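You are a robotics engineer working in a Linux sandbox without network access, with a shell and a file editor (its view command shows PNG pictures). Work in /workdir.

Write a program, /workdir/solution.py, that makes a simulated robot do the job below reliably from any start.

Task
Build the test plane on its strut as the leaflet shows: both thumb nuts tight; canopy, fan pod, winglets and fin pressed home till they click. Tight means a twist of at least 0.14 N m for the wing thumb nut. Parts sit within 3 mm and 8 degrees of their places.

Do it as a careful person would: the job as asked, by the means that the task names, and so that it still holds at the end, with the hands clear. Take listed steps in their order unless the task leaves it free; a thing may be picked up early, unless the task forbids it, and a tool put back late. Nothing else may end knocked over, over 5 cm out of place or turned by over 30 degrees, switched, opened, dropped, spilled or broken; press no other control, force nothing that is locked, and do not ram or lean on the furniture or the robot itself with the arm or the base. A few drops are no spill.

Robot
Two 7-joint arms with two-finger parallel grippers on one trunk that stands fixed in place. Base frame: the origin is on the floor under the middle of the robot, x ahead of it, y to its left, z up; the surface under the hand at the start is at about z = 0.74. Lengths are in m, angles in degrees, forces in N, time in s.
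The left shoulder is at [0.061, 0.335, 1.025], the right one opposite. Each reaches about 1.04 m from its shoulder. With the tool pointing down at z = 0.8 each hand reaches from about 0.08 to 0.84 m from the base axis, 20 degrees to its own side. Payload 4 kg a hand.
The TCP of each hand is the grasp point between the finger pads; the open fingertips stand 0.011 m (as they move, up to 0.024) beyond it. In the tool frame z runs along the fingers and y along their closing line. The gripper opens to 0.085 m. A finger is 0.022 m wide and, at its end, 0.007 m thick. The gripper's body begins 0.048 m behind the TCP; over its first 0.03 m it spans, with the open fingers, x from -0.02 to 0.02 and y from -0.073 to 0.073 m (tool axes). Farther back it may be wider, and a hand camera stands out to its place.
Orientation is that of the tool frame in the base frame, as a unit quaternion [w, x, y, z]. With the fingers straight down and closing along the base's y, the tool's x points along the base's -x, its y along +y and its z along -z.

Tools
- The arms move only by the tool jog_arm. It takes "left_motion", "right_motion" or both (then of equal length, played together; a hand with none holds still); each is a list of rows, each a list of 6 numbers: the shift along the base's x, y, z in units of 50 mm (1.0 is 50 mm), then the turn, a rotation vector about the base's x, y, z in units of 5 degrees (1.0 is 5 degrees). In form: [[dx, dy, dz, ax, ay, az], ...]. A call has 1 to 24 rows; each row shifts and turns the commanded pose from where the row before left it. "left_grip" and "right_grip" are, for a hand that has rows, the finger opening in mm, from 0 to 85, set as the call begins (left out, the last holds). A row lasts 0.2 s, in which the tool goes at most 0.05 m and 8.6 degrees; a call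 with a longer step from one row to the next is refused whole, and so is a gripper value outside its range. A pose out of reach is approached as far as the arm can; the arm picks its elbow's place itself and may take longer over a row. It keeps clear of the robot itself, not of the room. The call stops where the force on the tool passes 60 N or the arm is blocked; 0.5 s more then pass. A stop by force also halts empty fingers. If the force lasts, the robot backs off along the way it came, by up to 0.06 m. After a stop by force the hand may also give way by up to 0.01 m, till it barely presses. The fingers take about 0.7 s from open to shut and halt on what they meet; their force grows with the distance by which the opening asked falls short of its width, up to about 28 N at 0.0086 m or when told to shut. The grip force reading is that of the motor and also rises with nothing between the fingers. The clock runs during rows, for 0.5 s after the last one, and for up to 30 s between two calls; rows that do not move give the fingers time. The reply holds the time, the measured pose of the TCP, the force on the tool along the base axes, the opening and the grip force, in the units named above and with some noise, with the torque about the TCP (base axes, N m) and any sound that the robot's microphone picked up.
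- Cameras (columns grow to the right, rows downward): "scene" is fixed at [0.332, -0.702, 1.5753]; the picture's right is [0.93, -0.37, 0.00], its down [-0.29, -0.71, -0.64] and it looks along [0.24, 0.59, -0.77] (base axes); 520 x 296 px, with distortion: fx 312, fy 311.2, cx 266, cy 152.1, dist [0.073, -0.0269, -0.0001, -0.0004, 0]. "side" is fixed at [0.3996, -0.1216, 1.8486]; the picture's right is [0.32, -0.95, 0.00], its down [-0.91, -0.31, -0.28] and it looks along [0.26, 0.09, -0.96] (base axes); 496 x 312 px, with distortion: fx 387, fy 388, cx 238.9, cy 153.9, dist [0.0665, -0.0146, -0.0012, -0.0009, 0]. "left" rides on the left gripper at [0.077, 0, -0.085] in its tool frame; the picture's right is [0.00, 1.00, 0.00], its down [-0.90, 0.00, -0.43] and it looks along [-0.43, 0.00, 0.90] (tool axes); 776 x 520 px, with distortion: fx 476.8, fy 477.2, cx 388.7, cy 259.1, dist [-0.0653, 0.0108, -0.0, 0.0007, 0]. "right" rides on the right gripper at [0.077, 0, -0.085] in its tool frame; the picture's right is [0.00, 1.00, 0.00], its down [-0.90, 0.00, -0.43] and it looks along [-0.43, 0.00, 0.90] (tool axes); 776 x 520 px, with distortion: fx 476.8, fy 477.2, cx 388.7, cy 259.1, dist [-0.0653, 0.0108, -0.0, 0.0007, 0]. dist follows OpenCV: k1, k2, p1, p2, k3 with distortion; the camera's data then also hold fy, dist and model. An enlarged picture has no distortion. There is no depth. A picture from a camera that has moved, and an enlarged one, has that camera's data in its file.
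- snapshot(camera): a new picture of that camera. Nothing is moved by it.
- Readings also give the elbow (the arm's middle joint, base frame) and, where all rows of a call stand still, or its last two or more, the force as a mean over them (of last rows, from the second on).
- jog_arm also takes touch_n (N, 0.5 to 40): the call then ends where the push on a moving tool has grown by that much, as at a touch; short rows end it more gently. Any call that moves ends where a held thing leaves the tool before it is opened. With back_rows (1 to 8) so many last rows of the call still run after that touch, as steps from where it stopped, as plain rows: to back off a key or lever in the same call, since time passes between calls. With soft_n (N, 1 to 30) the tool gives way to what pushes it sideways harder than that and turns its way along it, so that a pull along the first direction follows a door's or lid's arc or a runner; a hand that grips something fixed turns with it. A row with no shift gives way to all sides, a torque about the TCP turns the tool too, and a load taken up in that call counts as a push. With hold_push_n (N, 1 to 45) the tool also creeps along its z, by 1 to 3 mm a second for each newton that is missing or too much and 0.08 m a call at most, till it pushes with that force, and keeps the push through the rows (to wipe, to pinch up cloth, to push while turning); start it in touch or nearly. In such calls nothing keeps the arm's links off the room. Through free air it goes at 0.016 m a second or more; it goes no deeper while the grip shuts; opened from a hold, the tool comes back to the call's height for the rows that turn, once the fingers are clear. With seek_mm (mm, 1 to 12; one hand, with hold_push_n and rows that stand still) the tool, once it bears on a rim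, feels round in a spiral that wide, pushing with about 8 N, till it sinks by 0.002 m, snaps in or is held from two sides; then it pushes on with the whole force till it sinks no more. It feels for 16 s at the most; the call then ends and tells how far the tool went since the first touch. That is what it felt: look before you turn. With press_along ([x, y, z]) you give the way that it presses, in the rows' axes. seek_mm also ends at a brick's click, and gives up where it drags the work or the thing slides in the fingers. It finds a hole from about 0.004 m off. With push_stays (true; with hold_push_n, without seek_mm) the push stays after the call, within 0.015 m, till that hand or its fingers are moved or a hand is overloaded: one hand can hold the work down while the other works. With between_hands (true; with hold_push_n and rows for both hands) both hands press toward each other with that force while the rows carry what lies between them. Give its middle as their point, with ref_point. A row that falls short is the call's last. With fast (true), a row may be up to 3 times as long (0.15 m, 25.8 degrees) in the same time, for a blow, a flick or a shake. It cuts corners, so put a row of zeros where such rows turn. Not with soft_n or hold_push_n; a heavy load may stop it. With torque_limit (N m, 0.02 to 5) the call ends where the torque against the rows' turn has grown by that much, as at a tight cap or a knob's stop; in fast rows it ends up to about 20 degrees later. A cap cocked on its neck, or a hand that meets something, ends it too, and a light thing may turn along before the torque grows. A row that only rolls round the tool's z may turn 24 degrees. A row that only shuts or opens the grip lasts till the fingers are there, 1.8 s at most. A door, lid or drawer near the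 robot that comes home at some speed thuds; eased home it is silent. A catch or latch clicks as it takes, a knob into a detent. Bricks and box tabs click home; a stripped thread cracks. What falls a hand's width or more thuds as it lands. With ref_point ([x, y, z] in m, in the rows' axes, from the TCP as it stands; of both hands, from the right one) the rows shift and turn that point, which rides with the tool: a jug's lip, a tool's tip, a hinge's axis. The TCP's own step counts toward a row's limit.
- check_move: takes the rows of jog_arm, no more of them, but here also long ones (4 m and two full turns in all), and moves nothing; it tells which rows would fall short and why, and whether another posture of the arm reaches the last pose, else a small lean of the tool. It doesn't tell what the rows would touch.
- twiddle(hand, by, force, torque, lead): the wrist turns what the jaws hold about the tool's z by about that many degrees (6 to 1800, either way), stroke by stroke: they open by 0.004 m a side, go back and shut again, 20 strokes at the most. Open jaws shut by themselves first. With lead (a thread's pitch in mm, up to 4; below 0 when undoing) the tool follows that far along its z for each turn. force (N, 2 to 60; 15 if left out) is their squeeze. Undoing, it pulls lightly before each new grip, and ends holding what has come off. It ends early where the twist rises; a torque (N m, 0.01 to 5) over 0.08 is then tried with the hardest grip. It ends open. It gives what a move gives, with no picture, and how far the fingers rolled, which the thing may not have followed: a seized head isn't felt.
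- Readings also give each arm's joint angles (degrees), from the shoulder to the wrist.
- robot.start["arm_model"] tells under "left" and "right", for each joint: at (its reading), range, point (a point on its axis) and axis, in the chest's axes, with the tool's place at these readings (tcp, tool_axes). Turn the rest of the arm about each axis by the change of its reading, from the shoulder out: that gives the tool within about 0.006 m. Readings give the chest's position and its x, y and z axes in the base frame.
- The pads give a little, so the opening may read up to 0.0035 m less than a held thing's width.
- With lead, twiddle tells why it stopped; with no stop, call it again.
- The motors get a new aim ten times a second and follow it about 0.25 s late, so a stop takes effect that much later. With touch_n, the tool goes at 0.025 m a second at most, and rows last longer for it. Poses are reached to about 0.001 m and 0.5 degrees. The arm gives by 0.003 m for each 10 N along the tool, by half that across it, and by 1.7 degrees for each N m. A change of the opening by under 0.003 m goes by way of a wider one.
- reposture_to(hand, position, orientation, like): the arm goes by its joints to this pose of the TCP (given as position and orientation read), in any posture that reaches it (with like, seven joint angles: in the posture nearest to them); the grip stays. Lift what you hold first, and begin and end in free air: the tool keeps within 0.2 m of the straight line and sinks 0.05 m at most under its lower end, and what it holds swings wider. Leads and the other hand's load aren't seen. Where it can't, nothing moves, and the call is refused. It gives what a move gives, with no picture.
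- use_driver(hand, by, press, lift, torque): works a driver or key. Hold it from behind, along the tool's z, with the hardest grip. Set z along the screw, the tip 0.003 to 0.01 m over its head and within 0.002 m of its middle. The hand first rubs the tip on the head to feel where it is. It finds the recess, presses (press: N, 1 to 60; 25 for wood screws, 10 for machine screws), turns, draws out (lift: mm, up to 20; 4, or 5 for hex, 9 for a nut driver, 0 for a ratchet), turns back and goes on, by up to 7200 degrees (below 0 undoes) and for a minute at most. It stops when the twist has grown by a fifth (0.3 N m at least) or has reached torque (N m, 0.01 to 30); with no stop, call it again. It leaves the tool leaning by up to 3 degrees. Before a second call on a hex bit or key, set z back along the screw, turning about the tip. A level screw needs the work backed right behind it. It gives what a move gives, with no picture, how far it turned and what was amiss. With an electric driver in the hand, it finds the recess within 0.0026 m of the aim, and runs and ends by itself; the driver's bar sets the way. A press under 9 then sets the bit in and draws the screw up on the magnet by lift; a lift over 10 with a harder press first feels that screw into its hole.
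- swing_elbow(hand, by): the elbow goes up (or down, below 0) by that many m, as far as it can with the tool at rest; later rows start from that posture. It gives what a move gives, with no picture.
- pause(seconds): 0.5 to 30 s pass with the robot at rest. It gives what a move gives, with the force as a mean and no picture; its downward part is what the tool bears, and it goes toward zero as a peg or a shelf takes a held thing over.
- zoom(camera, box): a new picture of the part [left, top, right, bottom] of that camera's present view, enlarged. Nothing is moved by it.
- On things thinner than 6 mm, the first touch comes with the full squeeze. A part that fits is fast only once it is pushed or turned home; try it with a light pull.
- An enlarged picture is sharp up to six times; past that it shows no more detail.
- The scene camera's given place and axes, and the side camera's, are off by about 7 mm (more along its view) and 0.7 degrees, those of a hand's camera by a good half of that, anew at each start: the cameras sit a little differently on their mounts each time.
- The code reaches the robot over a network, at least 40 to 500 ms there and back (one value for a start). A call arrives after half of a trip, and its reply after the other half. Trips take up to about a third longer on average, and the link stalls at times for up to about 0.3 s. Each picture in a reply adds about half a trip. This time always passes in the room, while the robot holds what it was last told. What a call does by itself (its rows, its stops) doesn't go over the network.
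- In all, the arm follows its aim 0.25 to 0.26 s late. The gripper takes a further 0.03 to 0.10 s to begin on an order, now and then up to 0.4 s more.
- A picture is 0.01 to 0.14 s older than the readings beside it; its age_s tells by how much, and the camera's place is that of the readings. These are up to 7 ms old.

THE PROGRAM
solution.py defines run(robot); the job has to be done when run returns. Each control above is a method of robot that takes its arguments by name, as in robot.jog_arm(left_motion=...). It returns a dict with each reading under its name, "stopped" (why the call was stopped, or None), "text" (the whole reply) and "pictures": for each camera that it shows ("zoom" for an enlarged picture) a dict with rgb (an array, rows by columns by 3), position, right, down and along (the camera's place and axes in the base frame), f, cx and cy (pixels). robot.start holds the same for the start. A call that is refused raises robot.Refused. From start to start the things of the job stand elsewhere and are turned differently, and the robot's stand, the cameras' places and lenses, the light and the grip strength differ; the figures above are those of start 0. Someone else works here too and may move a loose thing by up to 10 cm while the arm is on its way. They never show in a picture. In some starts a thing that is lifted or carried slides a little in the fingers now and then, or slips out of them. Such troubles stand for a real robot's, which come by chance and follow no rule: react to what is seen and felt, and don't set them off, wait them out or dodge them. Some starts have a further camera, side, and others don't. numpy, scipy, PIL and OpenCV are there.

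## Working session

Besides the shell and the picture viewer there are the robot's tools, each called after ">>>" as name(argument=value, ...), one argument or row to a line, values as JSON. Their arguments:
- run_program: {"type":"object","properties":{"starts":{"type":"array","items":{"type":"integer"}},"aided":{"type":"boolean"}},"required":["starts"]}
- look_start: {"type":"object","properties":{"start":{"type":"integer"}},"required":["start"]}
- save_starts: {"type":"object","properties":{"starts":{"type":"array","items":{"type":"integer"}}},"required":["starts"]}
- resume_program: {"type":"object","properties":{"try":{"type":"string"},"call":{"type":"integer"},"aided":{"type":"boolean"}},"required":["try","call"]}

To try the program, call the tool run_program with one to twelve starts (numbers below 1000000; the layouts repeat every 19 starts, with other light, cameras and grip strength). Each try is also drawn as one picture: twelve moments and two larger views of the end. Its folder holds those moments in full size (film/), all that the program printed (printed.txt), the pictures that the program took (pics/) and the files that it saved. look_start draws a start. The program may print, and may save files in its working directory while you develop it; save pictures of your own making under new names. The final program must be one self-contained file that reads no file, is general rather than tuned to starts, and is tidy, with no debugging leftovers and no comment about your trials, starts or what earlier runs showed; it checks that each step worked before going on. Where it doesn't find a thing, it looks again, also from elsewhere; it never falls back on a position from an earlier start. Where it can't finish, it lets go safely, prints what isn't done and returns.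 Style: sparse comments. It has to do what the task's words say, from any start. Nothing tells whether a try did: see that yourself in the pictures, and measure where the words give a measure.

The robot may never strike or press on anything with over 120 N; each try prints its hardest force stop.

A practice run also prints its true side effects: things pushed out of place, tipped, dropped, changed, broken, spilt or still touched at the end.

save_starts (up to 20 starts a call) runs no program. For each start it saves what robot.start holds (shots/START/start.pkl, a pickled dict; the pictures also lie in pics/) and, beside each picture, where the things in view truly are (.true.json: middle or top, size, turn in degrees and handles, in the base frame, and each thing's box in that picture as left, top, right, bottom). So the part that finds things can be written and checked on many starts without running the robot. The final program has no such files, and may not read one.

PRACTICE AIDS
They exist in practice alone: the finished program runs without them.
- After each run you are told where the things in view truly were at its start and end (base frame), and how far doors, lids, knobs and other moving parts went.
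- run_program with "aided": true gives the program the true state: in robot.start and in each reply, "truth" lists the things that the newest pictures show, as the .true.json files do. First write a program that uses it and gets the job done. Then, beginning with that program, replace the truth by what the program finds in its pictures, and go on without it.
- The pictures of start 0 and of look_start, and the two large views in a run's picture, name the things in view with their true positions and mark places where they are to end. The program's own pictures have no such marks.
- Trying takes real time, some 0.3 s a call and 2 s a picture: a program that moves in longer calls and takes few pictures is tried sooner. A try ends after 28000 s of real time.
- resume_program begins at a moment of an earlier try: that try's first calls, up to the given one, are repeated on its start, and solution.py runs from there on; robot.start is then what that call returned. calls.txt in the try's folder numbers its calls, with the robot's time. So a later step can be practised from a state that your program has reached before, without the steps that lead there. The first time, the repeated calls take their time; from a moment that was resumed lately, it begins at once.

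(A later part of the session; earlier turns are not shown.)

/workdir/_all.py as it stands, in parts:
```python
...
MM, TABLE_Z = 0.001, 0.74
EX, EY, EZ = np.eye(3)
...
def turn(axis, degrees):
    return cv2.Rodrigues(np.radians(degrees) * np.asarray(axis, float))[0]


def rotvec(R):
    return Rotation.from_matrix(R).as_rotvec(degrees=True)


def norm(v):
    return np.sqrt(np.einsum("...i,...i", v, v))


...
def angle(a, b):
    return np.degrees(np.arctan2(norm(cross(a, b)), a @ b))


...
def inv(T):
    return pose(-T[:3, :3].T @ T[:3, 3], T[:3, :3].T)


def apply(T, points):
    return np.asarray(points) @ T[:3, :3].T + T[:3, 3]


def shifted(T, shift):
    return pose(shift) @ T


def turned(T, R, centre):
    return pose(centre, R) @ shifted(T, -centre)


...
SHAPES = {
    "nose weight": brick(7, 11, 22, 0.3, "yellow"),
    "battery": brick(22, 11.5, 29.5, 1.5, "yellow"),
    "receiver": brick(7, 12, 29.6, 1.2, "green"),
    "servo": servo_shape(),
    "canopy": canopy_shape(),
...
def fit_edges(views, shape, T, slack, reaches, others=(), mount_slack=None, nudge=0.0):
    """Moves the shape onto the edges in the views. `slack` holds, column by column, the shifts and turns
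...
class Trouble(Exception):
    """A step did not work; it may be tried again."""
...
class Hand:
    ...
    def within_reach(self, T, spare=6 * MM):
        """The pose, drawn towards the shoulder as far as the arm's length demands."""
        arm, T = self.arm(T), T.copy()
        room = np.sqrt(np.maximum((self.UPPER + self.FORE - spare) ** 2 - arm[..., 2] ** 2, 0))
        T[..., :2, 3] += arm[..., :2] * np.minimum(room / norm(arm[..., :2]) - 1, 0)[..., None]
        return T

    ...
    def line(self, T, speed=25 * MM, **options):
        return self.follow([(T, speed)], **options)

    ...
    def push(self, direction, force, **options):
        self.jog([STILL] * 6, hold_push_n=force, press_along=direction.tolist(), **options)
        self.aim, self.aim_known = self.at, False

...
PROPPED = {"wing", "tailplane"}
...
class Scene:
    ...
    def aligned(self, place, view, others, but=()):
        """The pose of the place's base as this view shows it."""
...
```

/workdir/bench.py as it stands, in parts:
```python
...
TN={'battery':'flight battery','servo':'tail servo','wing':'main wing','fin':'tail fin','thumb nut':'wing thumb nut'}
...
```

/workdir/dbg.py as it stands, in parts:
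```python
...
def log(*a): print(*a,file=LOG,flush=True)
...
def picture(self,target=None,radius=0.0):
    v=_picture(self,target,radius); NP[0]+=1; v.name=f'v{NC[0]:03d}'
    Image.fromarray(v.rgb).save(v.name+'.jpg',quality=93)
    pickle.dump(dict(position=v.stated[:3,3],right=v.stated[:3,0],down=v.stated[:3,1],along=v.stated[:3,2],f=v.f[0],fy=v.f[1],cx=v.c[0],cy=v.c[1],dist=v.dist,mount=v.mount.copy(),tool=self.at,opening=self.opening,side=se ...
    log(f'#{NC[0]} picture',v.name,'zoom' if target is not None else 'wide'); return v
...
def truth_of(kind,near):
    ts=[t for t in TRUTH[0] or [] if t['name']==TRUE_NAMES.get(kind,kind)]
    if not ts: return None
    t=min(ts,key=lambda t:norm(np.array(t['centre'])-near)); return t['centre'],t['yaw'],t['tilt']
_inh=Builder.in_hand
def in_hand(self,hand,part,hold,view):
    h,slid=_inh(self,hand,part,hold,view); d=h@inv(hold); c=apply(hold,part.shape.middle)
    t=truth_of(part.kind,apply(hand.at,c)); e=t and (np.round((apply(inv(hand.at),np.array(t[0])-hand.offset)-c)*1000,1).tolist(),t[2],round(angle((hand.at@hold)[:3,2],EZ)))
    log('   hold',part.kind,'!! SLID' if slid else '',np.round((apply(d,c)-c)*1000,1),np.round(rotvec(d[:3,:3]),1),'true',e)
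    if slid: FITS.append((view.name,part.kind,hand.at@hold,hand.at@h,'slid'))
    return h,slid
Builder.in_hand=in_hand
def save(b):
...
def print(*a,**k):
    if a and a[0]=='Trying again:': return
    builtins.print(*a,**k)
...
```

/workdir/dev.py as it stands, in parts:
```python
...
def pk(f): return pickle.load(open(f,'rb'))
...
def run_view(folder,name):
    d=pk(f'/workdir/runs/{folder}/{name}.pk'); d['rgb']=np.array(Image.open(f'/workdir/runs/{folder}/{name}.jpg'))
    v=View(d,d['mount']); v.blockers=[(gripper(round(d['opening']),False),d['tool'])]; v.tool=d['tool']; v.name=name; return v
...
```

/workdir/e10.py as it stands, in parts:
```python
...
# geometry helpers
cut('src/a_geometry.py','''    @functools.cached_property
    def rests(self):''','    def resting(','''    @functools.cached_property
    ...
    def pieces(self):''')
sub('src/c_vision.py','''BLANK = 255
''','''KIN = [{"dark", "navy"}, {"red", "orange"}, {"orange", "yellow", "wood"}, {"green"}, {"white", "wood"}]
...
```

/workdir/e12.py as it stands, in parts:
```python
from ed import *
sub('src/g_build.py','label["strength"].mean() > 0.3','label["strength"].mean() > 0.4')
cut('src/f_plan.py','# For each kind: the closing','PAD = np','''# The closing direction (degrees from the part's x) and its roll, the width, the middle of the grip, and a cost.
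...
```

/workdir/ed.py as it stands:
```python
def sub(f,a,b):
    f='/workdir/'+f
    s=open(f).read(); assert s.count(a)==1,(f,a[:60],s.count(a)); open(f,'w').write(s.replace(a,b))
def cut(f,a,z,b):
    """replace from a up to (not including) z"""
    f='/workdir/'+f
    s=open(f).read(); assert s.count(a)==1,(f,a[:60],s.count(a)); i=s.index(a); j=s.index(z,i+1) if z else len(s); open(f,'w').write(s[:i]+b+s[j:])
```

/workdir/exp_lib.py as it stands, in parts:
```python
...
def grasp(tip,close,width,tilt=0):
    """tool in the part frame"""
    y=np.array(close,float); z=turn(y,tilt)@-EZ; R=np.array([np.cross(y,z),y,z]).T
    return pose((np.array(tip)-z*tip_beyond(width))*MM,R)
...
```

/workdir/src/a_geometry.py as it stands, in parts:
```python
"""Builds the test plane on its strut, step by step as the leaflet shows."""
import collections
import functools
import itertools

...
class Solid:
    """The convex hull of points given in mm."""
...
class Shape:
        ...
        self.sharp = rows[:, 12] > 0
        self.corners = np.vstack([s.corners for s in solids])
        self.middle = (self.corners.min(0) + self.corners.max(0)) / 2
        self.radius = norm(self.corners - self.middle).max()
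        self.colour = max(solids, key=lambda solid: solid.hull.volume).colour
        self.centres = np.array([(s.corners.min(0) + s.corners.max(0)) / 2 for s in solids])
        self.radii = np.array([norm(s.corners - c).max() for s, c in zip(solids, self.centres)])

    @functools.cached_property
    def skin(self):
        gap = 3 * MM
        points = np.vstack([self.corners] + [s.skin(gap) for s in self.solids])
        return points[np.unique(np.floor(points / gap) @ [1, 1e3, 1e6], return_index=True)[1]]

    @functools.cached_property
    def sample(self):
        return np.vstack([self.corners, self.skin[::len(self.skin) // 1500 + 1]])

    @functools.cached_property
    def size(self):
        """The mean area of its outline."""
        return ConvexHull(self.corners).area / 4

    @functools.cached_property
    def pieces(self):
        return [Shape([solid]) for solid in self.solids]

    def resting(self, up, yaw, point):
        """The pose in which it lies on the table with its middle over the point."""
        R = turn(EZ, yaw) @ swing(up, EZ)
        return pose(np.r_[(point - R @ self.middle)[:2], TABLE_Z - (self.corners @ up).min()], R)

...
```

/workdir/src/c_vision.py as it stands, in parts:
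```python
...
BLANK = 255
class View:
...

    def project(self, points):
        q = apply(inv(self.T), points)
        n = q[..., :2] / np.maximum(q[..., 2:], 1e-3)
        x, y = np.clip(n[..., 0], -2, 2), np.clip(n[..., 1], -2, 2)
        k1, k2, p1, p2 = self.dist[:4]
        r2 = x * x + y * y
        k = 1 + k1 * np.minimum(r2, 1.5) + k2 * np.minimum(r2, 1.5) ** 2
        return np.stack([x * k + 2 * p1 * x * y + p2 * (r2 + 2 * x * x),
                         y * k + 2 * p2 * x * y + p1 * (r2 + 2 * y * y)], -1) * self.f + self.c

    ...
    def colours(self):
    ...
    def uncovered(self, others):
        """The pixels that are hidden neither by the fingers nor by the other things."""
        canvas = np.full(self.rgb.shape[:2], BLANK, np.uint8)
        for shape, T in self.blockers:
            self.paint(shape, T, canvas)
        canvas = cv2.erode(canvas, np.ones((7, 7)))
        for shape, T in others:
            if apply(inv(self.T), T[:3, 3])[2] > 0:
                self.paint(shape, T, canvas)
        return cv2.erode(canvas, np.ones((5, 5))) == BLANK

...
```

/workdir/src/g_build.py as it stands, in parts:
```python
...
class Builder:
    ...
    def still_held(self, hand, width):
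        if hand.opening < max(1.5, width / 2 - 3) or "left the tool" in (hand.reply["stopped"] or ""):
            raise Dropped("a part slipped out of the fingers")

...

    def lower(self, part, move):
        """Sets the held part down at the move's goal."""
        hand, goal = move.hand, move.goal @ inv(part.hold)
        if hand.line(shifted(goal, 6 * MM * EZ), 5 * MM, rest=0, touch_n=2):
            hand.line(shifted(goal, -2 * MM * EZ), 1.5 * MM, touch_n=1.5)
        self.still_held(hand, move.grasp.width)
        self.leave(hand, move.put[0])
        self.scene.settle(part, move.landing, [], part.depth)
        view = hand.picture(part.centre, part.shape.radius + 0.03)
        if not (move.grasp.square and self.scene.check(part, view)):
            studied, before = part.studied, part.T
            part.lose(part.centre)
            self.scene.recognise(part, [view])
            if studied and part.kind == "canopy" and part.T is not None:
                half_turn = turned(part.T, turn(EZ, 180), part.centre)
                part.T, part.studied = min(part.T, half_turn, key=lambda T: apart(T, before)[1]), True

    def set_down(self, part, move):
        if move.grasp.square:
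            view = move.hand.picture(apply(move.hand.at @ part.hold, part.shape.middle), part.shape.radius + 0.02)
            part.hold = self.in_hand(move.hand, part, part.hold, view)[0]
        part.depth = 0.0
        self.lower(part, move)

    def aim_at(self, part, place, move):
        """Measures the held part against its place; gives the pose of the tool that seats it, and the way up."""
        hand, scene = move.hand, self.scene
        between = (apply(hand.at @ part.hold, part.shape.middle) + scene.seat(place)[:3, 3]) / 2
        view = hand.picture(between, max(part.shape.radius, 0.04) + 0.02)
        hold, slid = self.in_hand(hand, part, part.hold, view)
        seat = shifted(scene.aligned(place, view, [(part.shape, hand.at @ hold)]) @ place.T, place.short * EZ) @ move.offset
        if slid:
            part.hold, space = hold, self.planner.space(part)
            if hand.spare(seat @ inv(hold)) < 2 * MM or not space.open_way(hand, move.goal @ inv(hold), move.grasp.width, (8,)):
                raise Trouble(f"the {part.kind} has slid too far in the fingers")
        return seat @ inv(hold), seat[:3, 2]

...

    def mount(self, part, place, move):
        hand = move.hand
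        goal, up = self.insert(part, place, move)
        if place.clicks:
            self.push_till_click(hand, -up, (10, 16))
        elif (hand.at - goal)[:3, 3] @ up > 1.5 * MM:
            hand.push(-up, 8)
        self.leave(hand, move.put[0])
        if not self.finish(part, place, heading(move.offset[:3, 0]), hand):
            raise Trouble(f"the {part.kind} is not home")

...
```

```bash
cd /workdir && cat > r4.py <<'E'
from dev import *
from bench import TN
def cases():
    for f in sorted(glob.glob('runs/02[2-9]*/fits.pk')):
        folder=f.split('/')[1]
        for name,kind,T0,T1,who in pk(f):
            if who=='in_hand' and not folder.startswith('025'):
                yield folder,name,kind,T0,T1
def fits(view,kind,T):
    at=view.tool; shape=SHAPES[kind]; axes=np.kron(np.eye(2),at[:3,:3]); pitch=0.05 if kind in PROPPED else 0.01
    tight=max((fit_edges([view],shape,shifted(T,at[:3,1]*y*MM),axes*[1.5e-3,5e-4,2e-4,0.004,pitch,0.004],[2.5,1.5,1,0.7,0.5]) for y in (0,1,-1)),key=lambda f:f.score)
    T=shifted(T,at[:3,1]*(at[:3,1]@(tight.T-T)[:3,3]))
    starts=[shifted(T,-EZ*d*MM) for d in (0,4,8)]+[turned(T,turn(at[:3,1],a),at[:3,3]) for a in (10,-10,20,-20)]
    slack=axes*[5e-4,5e-4,5e-4,0.006,0.1,0.006]
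    loose=max((fit_edges([view],shape,s,np.c_[slack,3e-3*np.eye(6)[2]],[4,3,2,1.5,1,0.7,0.5]) for s in starts),key=lambda f:f.score*min(f.count,40))
    return tight,loose
def rel(view,kind,A,B):
    R=view.tool[:3,:3]; m=SHAPES[kind].middle
    return f"{np.round((apply(A,m)-apply(B,m))@R*1000,1)} p{(rotvec(A[:3,:3]@B[:3,:3].T)@R)[1]:.0f}"
if __name__=='__main__':
  for folder,name,kind,T0,T1 in cases():
    try: v=run_view(folder,name)
    except Exception: continue
    t,l=fits(v,kind,T0); t2,l2=fits(v,kind,shifted(T0,EZ*3*MM)); t3,l3=fits(v,kind,turned(T0,turn(v.tool[:3,1],6),v.tool[:3,3]))
    print(folder[:3],folder[-2:],name,kind.ljust(11),f't{t.score:.2f}',rel(v,kind,t.T,T0).ljust(22),f'l{l.score:.2f}',rel(v,kind,l.T,t.T).ljust(22),f'| up3 t{t2.score:.2f}',rel(v,kind,t2.T,t.T).ljust(22),f'l{l2.score:.2f}',rel(v,kind,l2.T,t.T).ljust(22),f'| p6 t{t3.score:.2f} l{l3.score:.2f}',rel(v,kind,l3.T,t.T))
E
python3 r4.py | sort -k4,4 | cut -c1-220
```

```text
024 29 v360 aerial      t0.78 [-0.9 -0.1 -0. ] p-0   l0.76 [-0.5 -0.  -1.5] p-5   | up3 t0.76 [ 1.6 -0.  -3. ] p0    l0.75 [ 0.9 -0.  -1.2] p-1   | p6 t0.64 l0.75 [ 0.4 -0.  -0.7] p-1
026 19 v434 aerial      t0.74 [-0.6 -1.3 -0. ] p-0   l0.80 [-0.9 -0.  -1.2] p-4   | up3 t0.67 [ 0.7 -0.  -3. ] p0    l0.80 [-0.3 -0.  -1.9] p-5   | p6 t0.61 l0.76 [ 0.  -0.  -0.4] p-1
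024 19 v066 battery     t0.86 [ 0.3 -0.8  0. ] p-0   l0.89 [ 0.  -0.1 -0.7] p-1   | up3 t0.72 [ 1.4 -0.3 -2.9] p-0   l0.88 [ 0.1 -0.1 -0.8] p-1   | p6 t0.73 l0.80 [-2.4  0.   1.6] p-4
024 26 v064 battery     t0.80 [-0.6 -0.1 -0. ] p-0   l0.77 [ 0.3 -0.1 -0.2] p-1   | up3 t0.67 [ 1.2  0.8 -3. ] p-0   l0.79 [ 0.3  0.6 -0.2] p-1   | p6 t0.61 l0.87 [-1.4  0.1  1.6] p-2
024 29 v065 battery     t0.86 [-0.2  0.9 -0. ] p0    l0.83 [ 0.2 -0.  -0.1] p-1   | up3 t0.71 [ 1.5  0.4 -3. ] p-0   l0.85 [ 0.3  0.1 -0.4] p-1   | p6 t0.66 l0.80 [-1.5  0.1  1.5] p-3
024 19 v162 canopy      t0.85 [ 0.5 -1.3  0. ] p0    l0.92 [-0.3  0.  -0.5] p2    | up3 t0.74 [ 0.8  0.3 -2.7] p-0   l0.94 [-0.1  0.  -0.9] p2    | p6 t0.68 l0.81 [-1.1 -0.  -1.3] p2
024 29 v136 canopy      t0.79 [-1.2  0.5  0. ] p0    l0.79 [-1.  -0.2 -0.7] p1    | up3 t0.63 [ 0.6 -0.6 -3. ] p0    l0.75 [ 1.1 -0.2 -0.6] p2    | p6 t0.62 l0.80 [ 2.2 -0.2 -0.8] p1
024 29 v346 fan pod     t0.90 [-0.2 -0.2 -0. ] p0    l0.93 [ 0.3 -0.1 -0.4] p0    | up3 t0.78 [ 1.6  0.3 -2.9] p-0   l0.93 [ 0.4 -0.  -0.6] p0    | p6 t0.69 l0.78 [-1.4  0.   1.1] p-1
026 19 v420 fan pod     t0.82 [ 0.  -0.8 -0. ] p-0   l0.84 [ 0.1  0.  -0.1] p-0   | up3 t0.80 [ 1.9  0.4 -3. ] p-0   l0.85 [ 0.2  0.  -0.2] p0    | p6 t0.66 l0.82 [-1.6  0.2  1.4] p-1
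024 29 v375 fin         t0.95 [-0.1 -0.1 -0. ] p-0   l0.97 [ 0.1  0.  -0.3] p2    | up3 t0.96 [ 1.1  0.  -3. ] p0    l0.97 [ 0.1  0.  -0.3] p2    | p6 t0.96 l0.95 [ 2.   0.  -1.5] p3
022 16 v053 nose weight t0.95 [-0.3 -0.5 -0. ] p0    l0.94 [ 0.2  0.1 -0.2] p0    | up3 t0.83 [ 1.6  0.3 -2.9] p-0   l0.95 [ 0.3  0.3 -0.3] p0    | p6 t0.86 l0.81 [ 4.   0.6 -4.1] p6
022 16 v076 nose weight t0.76 [0.3 1.  0. ] p-0      l0.82 [-0.5 -0.   0.4] p-1   | up3 t0.63 [ 1.2 -0.  -3. ] p0    l0.84 [-0.6 -0.1  0.5] p-1   | p6 t0.64 l0.92 [-2.2 -0.1  3.2] p-0
022 t0 v051 nose weight t0.90 [-0.7 -0.2 -0. ] p-0   l0.90 [ 0.4 -0.1 -0.7] p-1   | up3 t0.72 [ 0.1 -0.1 -2.9] p-0   l0.92 [ 0.3 -0.1 -1.3] p-1   | p6 t0.74 l0.92 [-1.  0.  1.] p-2
022 t0 v074 nose weight t0.87 [-0.6 -0.2 -0. ] p-0   l0.89 [ 0.4 -0.  -0.8] p-0   | up3 t0.78 [ 2.1 -0.7 -3. ] p0    l0.86 [ 4.7 -0.8 -4.5] p6    | p6 t0.66 l0.95 [-1.2 -0.2  2. ] p0
022 t2 v053 nose weight t0.76 [ 1.3 -0.8  0. ] p-0   l0.88 [-1.9  0.1  3.1] p0    | up3 t0.49 [-1.4 -0.1 -3. ] p0    l0.89 [-1.7  0.   2.8] p0    | p6 t0.83 l0.86 [-3.3  0.1  4.6] p-1
022 t7 v048 nose weight t0.95 [ 0.8 -0.8  0. ] p-0   l0.93 [-0.7  0.1  1.1] p0    | up3 t0.69 [ 1.2 -0.1 -3. ] p0    l0.94 [-0.6  0.1  0.9] p0    | p6 t0.63 l0.82 [-2.4  0.3  3. ] p-0
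024 19 v050 nose weight t0.90 [ 0.  -0.4 -0. ] p0    l0.90 [-0.1 -0.2  0.1] p0    | up3 t0.61 [-0.9  0.1 -2.9] p-0   l0.90 [ 0.  -0.1 -0.1] p0    | p6 t0.73 l0.82 [ 2.2 -0.2 -2.7] p2
024 21 v054 nose weight t0.78 [ 0.5  0.1 -0. ] p0    l0.91 [-1.  -0.1  1.7] p1    | up3 t0.76 [ 1.9 -0.1 -3. ] p-0   l0.89 [-0.8 -0.1  1.4] p1    | p6 t0.69 l0.88 [-2.3 -0.3  3.6] p1
024 26 v049 nose weight t0.94 [-0.8  0.1  0. ] p-0   l0.92 [ 0.5  0.1 -0.8] p-0   | up3 t0.66 [ 2.  -0.6 -3. ] p-0   l0.83 [ 4.7 -0.5 -4.7] p5    | p6 t0.65 l0.88 [-0.9  0.4  1.3] p0
024 29 v049 nose weight t0.85 [-0.8  0.4  0. ] p-0   l0.74 [ 0.6  0.2 -0.1] p0    | up3 t0.67 [ 1.4  0.7 -2.9] p-0   l0.80 [ 0.5  0.5 -0.8] p-2   | p6 t0.65 l0.89 [-0.8  0.3  1.4] p-2
024 19 v084 receiver    t0.88 [ 0.1 -1.  -0. ] p-0   l0.88 [ 0.1  0.  -0.2] p-0   | up3 t0.88 [ 1.9 -0.2 -2.9] p-0   l0.92 [ 0.6 -0.1 -1.1] p-0   | p6 t0.78 l0.97 [-7.7 -0.   2.7] p-18
024 26 v078 receiver    t0.92 [-0.5 -0.  -0. ] p0    l0.88 [ 0.4  0.  -0.9] p-1   | up3 t0.62 [ 1.2  0.1 -3. ] p-0   l0.88 [ 0.4  0.  -0.7] p-0   | p6 t0.71 l0.87 [-1.2 -0.3  1.5] p-0
024 29 v081 receiver    t0.92 [ 0.1 -0.2  0. ] p0    l0.93 [-0.1 -0.2  0.4] p0    | up3 t0.67 [ 1.9 -0.6 -3. ] p-0   l0.91 [-0.2 -0.3  0.4] p0    | p6 t0.68 l0.86 [-1.7 -0.2  2.3] p0
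024 19 v100 servo       t0.85 [-1.1 -1.1 -0. ] p-0   l0.88 [ 0.9  0.  -1.6] p-0   | up3 t0.84 [ 1.9  0.  -2.9] p0    l0.88 [ 0.9  0.  -1.6] p-0   | p6 t0.68 l0.83 [-0.7 -0.1  0.7] p-1
024 19 v119 servo       t0.77 [-1.3 -0.3 -0. ] p0    l0.82 [ 1.  -0.1 -0.7] p1    | up3 t0.61 [ 0.  -0.1 -2.6] p-0   l0.82 [ 1.  -0.1 -0.7] p1    | p6 t0.72 l0.82 [ 1.8 -0.1 -2. ] p1
024 19 v134 servo       t0.86 [ 0. -1. -0.] p-0      l0.87 [ 0.2  0.  -0.4] p-0   | up3 t0.83 [ 1.7  0.  -2.9] p-0   l0.88 [ 0.3  0.  -0.5] p-0   | p6 t0.68 l0.75 [-1.8 -0.1  2.2] p-1
024 26 v111 servo       t0.87 [-0.1  0.2 -0. ] p-0   l0.87 [ 0.1  0.  -0.1] p-1   | up3 t0.77 [ 1.   0.2 -3. ] p0    l0.87 [ 0.2  0.  -0.3] p-1   | p6 t0.69 l0.75 [-1.7  0.   2.2] p-1
024 29 v099 servo       t0.88 [-0.4 -0.4 -0. ] p-0   l0.90 [ 0.5 -0.  -0.8] p-0   | up3 t0.85 [ 2.   0.  -2.9] p0    l0.90 [ 0.6 -0.  -0.9] p-0   | p6 t0.69 l0.78 [-1.3 -0.1  1.5] p-1
024 29 v115 servo       t0.86 [-0.6  0.8 -0. ] p-0   l0.89 [ 0.8 -0.1 -1.4] p-0   | up3 t0.86 [ 1.6 -0.1 -2.9] p-0   l0.89 [ 0.9 -0.1 -1.6] p-1   | p6 t0.76 l0.76 [ 3.1 -0.1  1.4] p14
024 19 v207 tailplane   t0.76 [-0.4 -0.3  0. ] p-1   l0.96 [ 0.6  0.2 -1. ] p1    | up3 t0.65 [ 1.7  0.1 -2.9] p2    l0.96 [ 0.6  0.2 -1.1] p1    | p6 t0.89 l0.86 [ 0.1  0.1 -0.9] p1
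024 19 v223 tailplane   t0.79 [-0.5 -0.5 -0.1] p-1   l0.95 [ 0.1  0.1 -1.2] p1    | up3 t0.75 [ 0.7 -0.1 -2.8] p3    l0.96 [ 0.1  0.1 -1.2] p1    | p6 t0.96 l0.95 [-0.1  0.1 -1.5] p2
024 29 v158 tailplane   t0.93 [-0.   1.1 -0.1] p-0   l0.94 [ 0.1  0.  -0.2] p0    | up3 t0.67 [ 0.3  0.2 -2.8] p3    l0.95 [ 0.1  0.  -0.2] p0    | p6 t0.93 l0.87 [-0.4  0.  -0.2] p0
024 19 v263 thumb nut   t0.85 [-1.2 -0.1 -0. ] p0    l0.98 [ 1.1  0.  -2. ] p-0   | up3 t0.98 [ 1.8  0.1 -3. ] p-0   l0.98 [ 1.2  0.1 -2.1] p-0   | p6 t0.51 l0.91 [-0.4  0.  -0.2] p-2
024 19 v283 thumb nut   t0.91 [0.1 1.  0. ] p-0      l0.90 [-0.  -0.  -0.1] p-1   | up3 t0.90 [ 1.8 -0.1 -2.9] p-0   l0.94 [ 0.2 -0.  -0.8] p-2   | p6 t0.70 l0.77 [-2.  -0.   1.6] p-6
024 29 v201 thumb nut   t0.94 [ 0.8 -0.2  0. ] p0    l0.91 [-0.8 -0.   1. ] p-1   | up3 t0.81 [ 1.8  0.1 -3. ] p-0   l0.90 [-0.7  0.   0.8] p-1   | p6 t0.83 l0.90 [ 1.7 -0.  -1.9] p3
024 29 v215 thumb nut   t0.95 [-0.4 -0.2 -0. ] p-0   l0.96 [ 0.5 -0.  -0.7] p-1   | up3 t0.88 [ 1.9  0.1 -2.9] p0    l0.96 [ 0.4 -0.  -0.6] p-1   | p6 t0.60 l0.66 [-1.6  1.   1.3] p-5
024 19 v246 wing        t0.84 [-0.4  1.   0.1] p-0   l0.87 [-0.1  0.   0.3] p-0   | up3 t0.62 [ 1.4  0.1 -3.1] p2    l0.87 [-0.1  0.   0.3] p-0   | p6 t0.87 l0.86 [-0.2  0.   0.4] p-0
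024 29 v183 wing        t0.85 [-1.1  1.  -0.1] p-0   l0.85 [ 0.4  0.  -0.4] p-0   | up3 t0.57 [ 1.3  0.1 -2.9] p2    l0.85 [ 0.4  0.  -0.4] p-0   | p6 t0.39 l0.85 [-0.2  0.  -0.2] p0
024 19 v390 winglet     t0.70 [ 0.1 -1.  -0. ] p0    l0.86 [-7.4 -0.5 -0.8] p-20  | up3 t0.71 [-0.5 -0.  -3. ] p0    l0.86 [-6.3 -0.6 -3.4] p-19  | p6 t0.75 l0.83 [-5.2 -0.3  0.9] p-14
024 19 v406 winglet     t0.68 [0.7 2.1 0. ] p0       l0.92 [-1.4  0.3  0.4] p3    | up3 t0.74 [ 1.9  0.1 -1.5] p-0   l0.89 [-1.3  0.2  0.3] p3    | p6 t0.80 l0.95 [-5.2 -3.9  4.1] p3
024 29 v312 winglet     t0.91 [-0.3 -0.3 -0. ] p0    l0.94 [ 0.3 -0.  -0.9] p2    | up3 t0.94 [ 1.4 -0.  -3. ] p-0   l0.94 [ 0.3 -0.  -1.5] p1    | p6 t0.87 l0.89 [ 2.4 -0.  -1.8] p8
024 29 v328 winglet     t0.86 [-0.4  0.5 -0. ] p0    l0.86 [ 0.3 -0.1  0.1] p1    | up3 t0.82 [ 1.9  0.  -2.6] p0    l0.89 [ 1.7 -0.1 -2.4] p1    | p6 t0.87 l0.85 [-0.7 -0.1 -0.8] p-3
026 19 v405 winglet     t0.91 [-0.7 -0.2 -0. ] p1    l0.79 [1.  0.  0.5] p4       | up3 t0.93 [ 1.9 -0.1 -2.6] p-0   l0.94 [ 1.4 -0.1 -1.9] p-0   | p6 t0.73 l0.89 [-0.6  0.   0.9] p0
```

```bash
cd /workdir && python3 - <<'E'
from ed import *
cut('src/g_build.py','    def in_hand(self','    def lower(self','''    def in_hand(self, hand, part, view, margin=0.25):
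        """The held part's pose in the tool frame. It is taken to have slid if that fits the view better by the margin."""
        axes, closing, T = np.kron(np.eye(2), hand.at[:3, :3]), hand.at[:3, 1], hand.at @ part.hold
        slack = axes * [1.5e-3, 5e-4, 2e-4, 0.004, 0.05 if part.kind in PROPPED else 0.01, 0.004]
        firm = max((fit_edges([view], part.shape, shifted(T, closing * y * MM), slack, [2.5, 1.5, 1, 0.7, 0.5])
                    for y in (0, 1, -1)), key=lambda fit: fit.score)
        T = shifted(T, closing * (closing @ (firm.T - T)[:3, 3]))
        starts = [shifted(T, -EZ * drop * MM) for drop in (0, 4, 8)]
        starts += [turned(T, turn(closing, a), hand.at[:3, 3]) for a in (10, -10, 20, -20)]
        slack = np.c_[axes * [5e-4, 5e-4, 5e-4, 0.006, 0.1, 0.006], 3e-3 * np.eye(6)[2]]
        slid = max((fit_edges([view], part.shape, start, slack, [4, 3, 2, 1.5, 1, 0.7, 0.5]) for start in starts),
                   key=lambda fit: fit.score * min(fit.count, 40))
        return inv(hand.at) @ (slid if slid.score > max(firm.score + margin, 0.7) and slid.count >= 25 else firm).T

''')
sub('src/g_build.py','part.hold = self.in_hand(move.hand, part, part.hold, view)[0]','part.hold = self.in_hand(move.hand, part, view)')
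cut('src/g_build.py','    def aim_at(self','    def mount(self','''    def aim_at(self, part, place, move, margin):
        """Measures the held part against its place; gives the pose of the tool that seats it, and the way up."""
        hand, scene = move.hand, self.scene
        between = (apply(hand.at @ part.hold, part.shape.middle) + scene.seat(place)[:3, 3]) / 2
        view = hand.picture(between, max(part.shape.radius, 0.04) + 0.02)
        hold = self.in_hand(hand, part, view, margin)
        seat = shifted(scene.aligned(place, view, [(part.shape, hand.at @ hold)]) @ place.T, place.short * EZ) @ move.offset
        return seat @ inv(hold), seat[:3, 2]

    def insert(self, part, place, move):
        """Brings the held part into its place; gives the pose of the tool that seats it, and the way up."""
        hand, travel = move.hand, place.depth - place.short
        for margin in (0.25, 0.03, 1, 0.03):
            goal, up = self.aim_at(part, place, move, margin)
            for feel in (False, True):
                hand.line(shifted(goal, (travel + 2.5 * MM) * up), 10 * MM, rest=0, touch_n=8)
                self.still_held(hand, move.grasp.width)
                hand.line(shifted(goal, -2 * MM * up * (not place.short)), 2.5 * MM, touch_n=4)
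                self.still_held(hand, move.grasp.width)
                if feel and (hand.at - goal)[:3, 3] @ up > 0.6 * travel:
                    hand.push(-up, 8, seek_mm=2.5)
                    self.still_held(hand, move.grasp.width)
                if (hand.at - goal)[:3, 3] @ up < 0.6 * travel:
                    return goal, up
            hand.line(hand.within_reach(shifted(hand.aim, 15 * MM * EZ), 3 * MM), 10 * MM)
            self.still_held(hand, move.grasp.width)
        raise Trouble(f"the {part.kind} does not go into its place")

''')
cut('dbg.py','def in_hand(self,hand','Builder.in_hand=in_hand','''def in_hand(self,hand,part,view,*a):
    hold=part.hold; h=_inh(self,hand,part,view,*a); d=h@inv(hold); c=apply(hold,part.shape.middle); slid=abs((apply(d,c)-c)[2])>0.6*MM or (norm(rotvec(d[:3,:3]))>3.5)
    t=truth_of(part.kind,apply(hand.at,c)); e=t and (np.round((apply(inv(hand.at),np.array(t[0])-hand.offset)-c)*1000,1).tolist(),t[2],round(angle((hand.at@hold)[:3,2],EZ)))
    log('   hold',part.kind,'!! SLID' if slid else '',np.round((apply(d,c)-c)*1000,1),np.round(rotvec(d[:3,:3]),1),'true',e)
    FITS.append((view.name,part.kind,hand.at@hold,hand.at@h,'in_hand'))
    return h
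''')
E
grep -h 'fit calibrate' runs/02[2-5]*/log.txt | awk '{print $5}' | tr '\n' ' '; echo; for r in 22 28; do grep -n -B9 'fingers missed the \(winglet\|fin\|servo\)' runs/025_start$r/log.txt | grep -v 'step\|picture\|alike' | grep 'MOVE\|grip=0\|missed\|touch_n=4 motion=2' | cut -c1-190 | head -24; done
```

```text
0.58 0.57 0.61 0.60 0.69 0.55 0.58 0.61 0.58 0.60 0.70 0.55 0.60 0.59 0.60 0.59 0.58 0.59 0.63 0.57 
1103-#709 t1964 jog_ r touch_n=4 motion=2 -> [ 427.9 -111.2  766.2] tilt1 F [-0.1, 0.2, -0.9] w35.8 J [ -4. -85.]
1104-#710 t1966 jog_ r motion=3 grip=0.0 -> [ 427.6 -111.8  767.7] tilt1 F [-0.2, -0.5, 3.2] w0.0 J [ -4. -85.]
1107:!! TROUBLE the fingers missed the winglet
1137-#732 t2029 jog_ r touch_n=4 motion=2 -> [ 424.9 -114.1  766.1] tilt1 F [-0.4, -0.3, 0.2] w36.4 J [ -5. -86.]
1138-#733 t2032 jog_ r motion=3 grip=0.0 -> [ 425.6 -114.   767.5] tilt0 F [0.8, 0.3, 4.1] w0.0 J [ -4. -86.]
1141:!! TROUBLE the fingers missed the winglet
671-#478 t1454 jog_ r touch_n=4 motion=2 -> [383.6 -48.3 764.3] tilt25 F [-0.2, -0.1, 0.3] w45.7 J [-14. -58.] stopped in row 2 (right hand): TOUCH; 
674:!! TROUBLE the fingers missed the servo
1775-#1168 t3464 jog_ l touch_n=4 motion=2 -> [445.7 152.1 765.4] tilt44 F [0.0, -0.1, 0.0] w36.9 J [-7. -9.] stopped in row 2 (left hand): TOUCH; 
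1778:!! TROUBLE the fingers missed the winglet
1809-#1191 t3541 jog_ l touch_n=4 motion=2 -> [445.3 150.3 764.8] tilt45 F [0.1, 0.0, 0.0] w36.3 J [-7. -3.]
1810-#1192 t3543 jog_ l motion=3 grip=0.0 -> [445.4 150.2 765.1] tilt45 F [0.7, -0.6, 1.6] w15.4 J [-7. -2.]
1813:!! TROUBLE the fingers missed the winglet
1844-#1215 t3641 jog_ l touch_n=4 motion=2 -> [445.6 150.3 764.9] tilt44 F [-0.1, 0.0, -0.5] w36.6 J [-8. -7.]
1845-#1216 t3643 jog_ l motion=3 grip=0.0 -> [445.6 150.4 765.3] tilt44 F [0.4, 0.1, 1.4] w15.0 J [-8. -7.]
1848:!! TROUBLE the fingers missed the winglet
```

```bash
cd /workdir && python3 - <<'E'
from ed import *
sub('src/a_geometry.py','''    def resting(self, up, yaw, point):''','''    @functools.cached_property
    def stances(self):
        """The directions that may point up when it lies at rest, the steadiest first."""
        planes = Solid(self.corners / MM).planes
        mass = np.average([s.corners.mean(0) for s in self.solids], 0, [s.hull.volume for s in self.solids])
        depths = planes @ np.r_[mass, 1]
        steady = ((mass - planes[:, :3] * depths[:, None]) @ planes[:, :3].T + planes[:, 3]).max(1) < 0.05 * MM
        found = []
        for up in -planes[steady, :3][np.argsort(-depths[steady])]:
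            if all(angle(up, other) > 14 for other in found):
                found.append(up)
        return found

    def resting(self, up, yaw, point):''')
sub('src/c_vision.py','''    def project(self, points):''','''    def coarse(self, point, pixel):
        """The view scaled down so that a pixel spans that length at the point."""
        n = max(1, int(pixel * self.f[0] / norm(point - self.T[:3, 3])))
        view = copy.copy(self)
        view.colours = self.colours[::n, ::n]
        view.f, view.c, view.size = self.f / n, self.c / n, np.array(view.colours.shape[::-1])
        return view

    def project(self, points):''')
sub('src/c_vision.py','canvas = np.full(self.rgb.shape[:2], BLANK, np.uint8)','canvas = np.full(self.size[::-1], BLANK, np.uint8)')
sub('src/a_geometry.py','import collections\n','import collections\nimport copy\n')
E
python3 - <<'E'
import sys; sys.path.insert(0,'/workdir')
from dev import *
for k,s in SHAPES.items(): print(k,len(s.stances),[np.round(u,2).tolist() for u in s.stances[:12]])
E
python3 bench.py | cut -c1-120
```

```text
nose weight 6 [[1.0, 0.0, 0.0], [-1.0, -0.0, -0.0], [0.0, 0.0, -1.0], [0.0, 1.0, -0.0], [-0.0, -1.0, -0.0], [-0.0, -0.0, 1.0]]
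battery 6 [[0.0, 1.0, -0.0], [-0.0, -1.0, -0.0], [0.0, 0.0, -1.0], [-0.0, -0.0, 1.0], [1.0, 0.0, 0.0], [-1.0, -0.0, -0.0]]
receiver 6 [[1.0, 0.0, 0.0], [-1.0, -0.0, -0.0], [-0.0, -1.0, -0.0], [0.0, 1.0, -0.0], [0.0, 0.0, -1.0], [-0.0, -0.0, 1.0]]
servo 8 [[0.0, 1.0, -0.0], [-0.0, -1.0, 0.0], [-0.0, -0.0, 1.0], [-0.96, 0.0, 0.29], [0.54, 0.0, -0.84], [0.96, -0.0, 0.29], [-0.93, 0.0, -0.36], [-0.0, 0.0, -1.0]]
canopy 4 [[0.0, -0.0, -1.0], [-0.0, -0.0, 1.0], [-0.01, -1.0, -0.06], [-0.01, 1.0, -0.06]]
tailplane 6 [[0.0, 0.0, -1.0], [-0.0, -0.0, 1.0], [1.0, 0.0, 0.0], [-1.0, -0.0, -0.0], [-0.0, 1.0, -0.0], [0.0, -1.0, 0.0]]
wing 6 [[0.0, 0.0, 1.0], [-0.0, 0.0, -1.0], [-0.94, 0.0, -0.34], [0.89, -0.0, -0.45], [-0.0, 1.0, -0.0], [-0.0, -1.0, 0.0]]
thumb nut 37 [[0.0, -0.0, -1.0], [-0.0, -0.0, 1.0], [0.68, -0.11, 0.72], [-0.11, -0.68, 0.72], [-0.11, 0.68, 0.72], [-0.68, 0.11, 0.72], [0.31, 0.61, 0.73], [0.31, -0.61, 0.73], [0.61, 0.31, 0.73], [-0.61, -0.31, 0.73], [-0.48, 0.48, 0.73], [-0.43, -0.56, 0.71]]
winglet 6 [[-0.0, 1.0, -0.0], [-0.0, -1.0, 0.0], [-0.8, -0.0, -0.6], [0.99, 0.0, 0.16], [-0.0, -0.0, 1.0], [-0.62, 0.0, 0.79]]
fan pod 24 [[0.01, 0.92, 0.38], [0.01, -0.92, 0.38], [0.01, -0.99, 0.13], [0.01, 0.99, 0.13], [0.01, 0.99, -0.13], [0.01, -0.99, -0.13], [0.01, -0.92, -0.38], [0.01, 0.92, -0.38], [0.01, -0.79, -0.61], [0.01, 0.79, -0.61], [0.01, 0.61, -0.79], [0.01, -0.61, -0.79]]
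aerial 22 [[0.99, 0.16, -0.07], [0.16, 0.99, -0.07], [-0.16, -0.99, -0.07], [0.89, 0.45, -0.07], [0.45, 0.89, -0.07], [0.71, -0.71, -0.07], [0.89, -0.45, -0.07], [0.71, 0.71, -0.07], [-0.45, 0.89, -0.07], [0.45, -0.89, -0.07], [-0.45, -0.89, -0.07], [-0.99, 0.16, -0.07]]
fin 6 [[-0.0, 1.0, -0.0], [-0.0, -1.0, 0.0], [-0.91, -0.0, -0.42], [1.0, 0.0, 0.07], [-0.0, -0.0, -1.0], [-0.0, -0.0, 1.0]]
22 93 nose weight ([0.636, -0.145, 0.747], 90) ok e0.4 da0
22 108 nose weight ([0.636, -0.145, 0.747], 90) WRONG e3.2 da9
22 124 nose weight ([0.636, -0.145, 0.747], 90) WRONG e2.7 da12
22 152 battery ([0.545, -0.023, 0.755], 0) ok e0.2 da0
22 197 receiver ([0.484, -0.225, 0.747], 90) ok e0.7 da3
22 223 receiver ([0.484, -0.225, 0.747], 90) ok e1.4 da5
22 257 receiver ([0.484, -0.225, 0.747], 90) WRONG e0.8 da8
22 287 servo ([0.504, -0.101, 0.755], 0) ok e0.5 da0
22 339 servo ([0.56, -0.097, 0.755], 0) ok e0.3 da0
22 400 canopy ([0.503, 0.087, 0.752], 0) ok e0.6 da0
22 553 thumb nut ([0.346, 0.062, 0.748], 43) WRONG e1.0 da13
22 587 thumb nut ([0.608, -0.172, 0.831], 0) WRONG e5.0 da82
22 680 winglet ([0.612, -0.152, 0.742], 90) ok e0.6 da1
22 704 winglet ([0.438, -0.118, 0.742], 90) ok e1.0 da1
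22 727 winglet ([0.436, -0.12, 0.742], 90) ok e1.2 da0
22 750 winglet ([0.435, -0.122, 0.742], 90) ok e1.8 da1
22 765 winglet ([0.435, -0.122, 0.742], 90) ok e1.8 da0
22 780 winglet ([0.435, -0.122, 0.742], 90) ok e1.6 da1
22 795 winglet ([0.435, -0.122, 0.742], 90) ok e1.7 da0
22 833 fan pod None none
22 842 fan pod None none
22 858 fan pod None none
22 867 fan pod None none
22 887 fan pod None none
22 899 fan pod None none
22 1021 fin ([0.548, -0.319, 0.756], 108) ok e0.4 da1
22 1037 fin ([0.548, -0.319, 0.756], 108) ok e0.5 da1
22 1053 fin ([0.548, -0.319, 0.756], 108) ok e0.4 da1
28 53 fin None FALSE
28 65 winglet ([0.673, -0.139, 0.77], 0) ok e0.7 da0
28 76 winglet ([0.63, -0.139, 0.77], 0) ok e0.9 da0
28 182 battery ([0.726, 0.076, 0.755], 0) ok e0.2 da0
28 233 battery ([0.622, 0.233, 0.837], 47) MISSED
28 246 battery ([0.622, 0.233, 0.837], 47) MISSED
28 257 battery ([0.622, 0.233, 0.837], 47) MISSED
28 270 battery ([0.622, 0.233, 0.837], 47) MISSED
28 414 servo None FALSE
28 437 servo ([0.739, -0.242, 0.746], 90) ok e0.6 da1
28 458 servo ([0.74, -0.204, 0.746], 90) ok e0.1 da0
28 539 canopy ([0.393, 0.079, 0.752], 180) MISSED
28 551 canopy ([0.393, 0.079, 0.752], 180) MISSED
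28 586 canopy ([0.393, 0.079, 0.752], 180) WRONG e9.6 da8
28 604 canopy ([0.393, 0.079, 0.752], 180) WRONG e0.6 da8
28 802 thumb nut ([0.673, 0.195, 0.749], 90) ok e0.6 da2
28 829 thumb nut ([0.468, -0.018, 0.746], 0) WRONG e1.3 da54
28 887 thumb nut ([0.591, 0.135, 0.838], 55) ok e0.3 da1
28 913 thumb nut ([0.598, 0.14, 0.836], 0) WRONG e1.5 da53
28 953 thumb nut ([0.666, 0.157, 0.838], 43) ok e0.3 da2
28 997 winglet ([0.551, -0.017, 0.747], 127) ok e0.8 da1
28 1032 winglet ([0.539, 0.022, 0.742], 90) ok e1.1 da3
28 1145 winglet ([0.449, 0.125, 0.742], 90) ok e0.8 da3
28 1161 winglet ([0.449, 0.125, 0.742], 90) ok e0.9 da2
28 1184 winglet ([0.449, 0.125, 0.742], 90) ok e1.0 da1
28 1208 winglet ([0.448, 0.124, 0.742], 90) ok e1.3 da1
28 1255 fan pod ([0.554, 0.253, 0.752], 75) ok e0.8 da2
28 1346 fin None none
28 1356 fin None none
28 1368 fin None none
28 1378 fin None none
28 1388 fin None none
28 1399 fin None none
28 1422 fin ([0.585, -0.137, 0.779], 0) WRONG e5.4 da118
28 1446 fin ([0.467, -0.098, 0.742], 90) ok e0.4 da0
28 1468 fin ([0.467, -0.098, 0.742], 90) ok e0.5 da0
```

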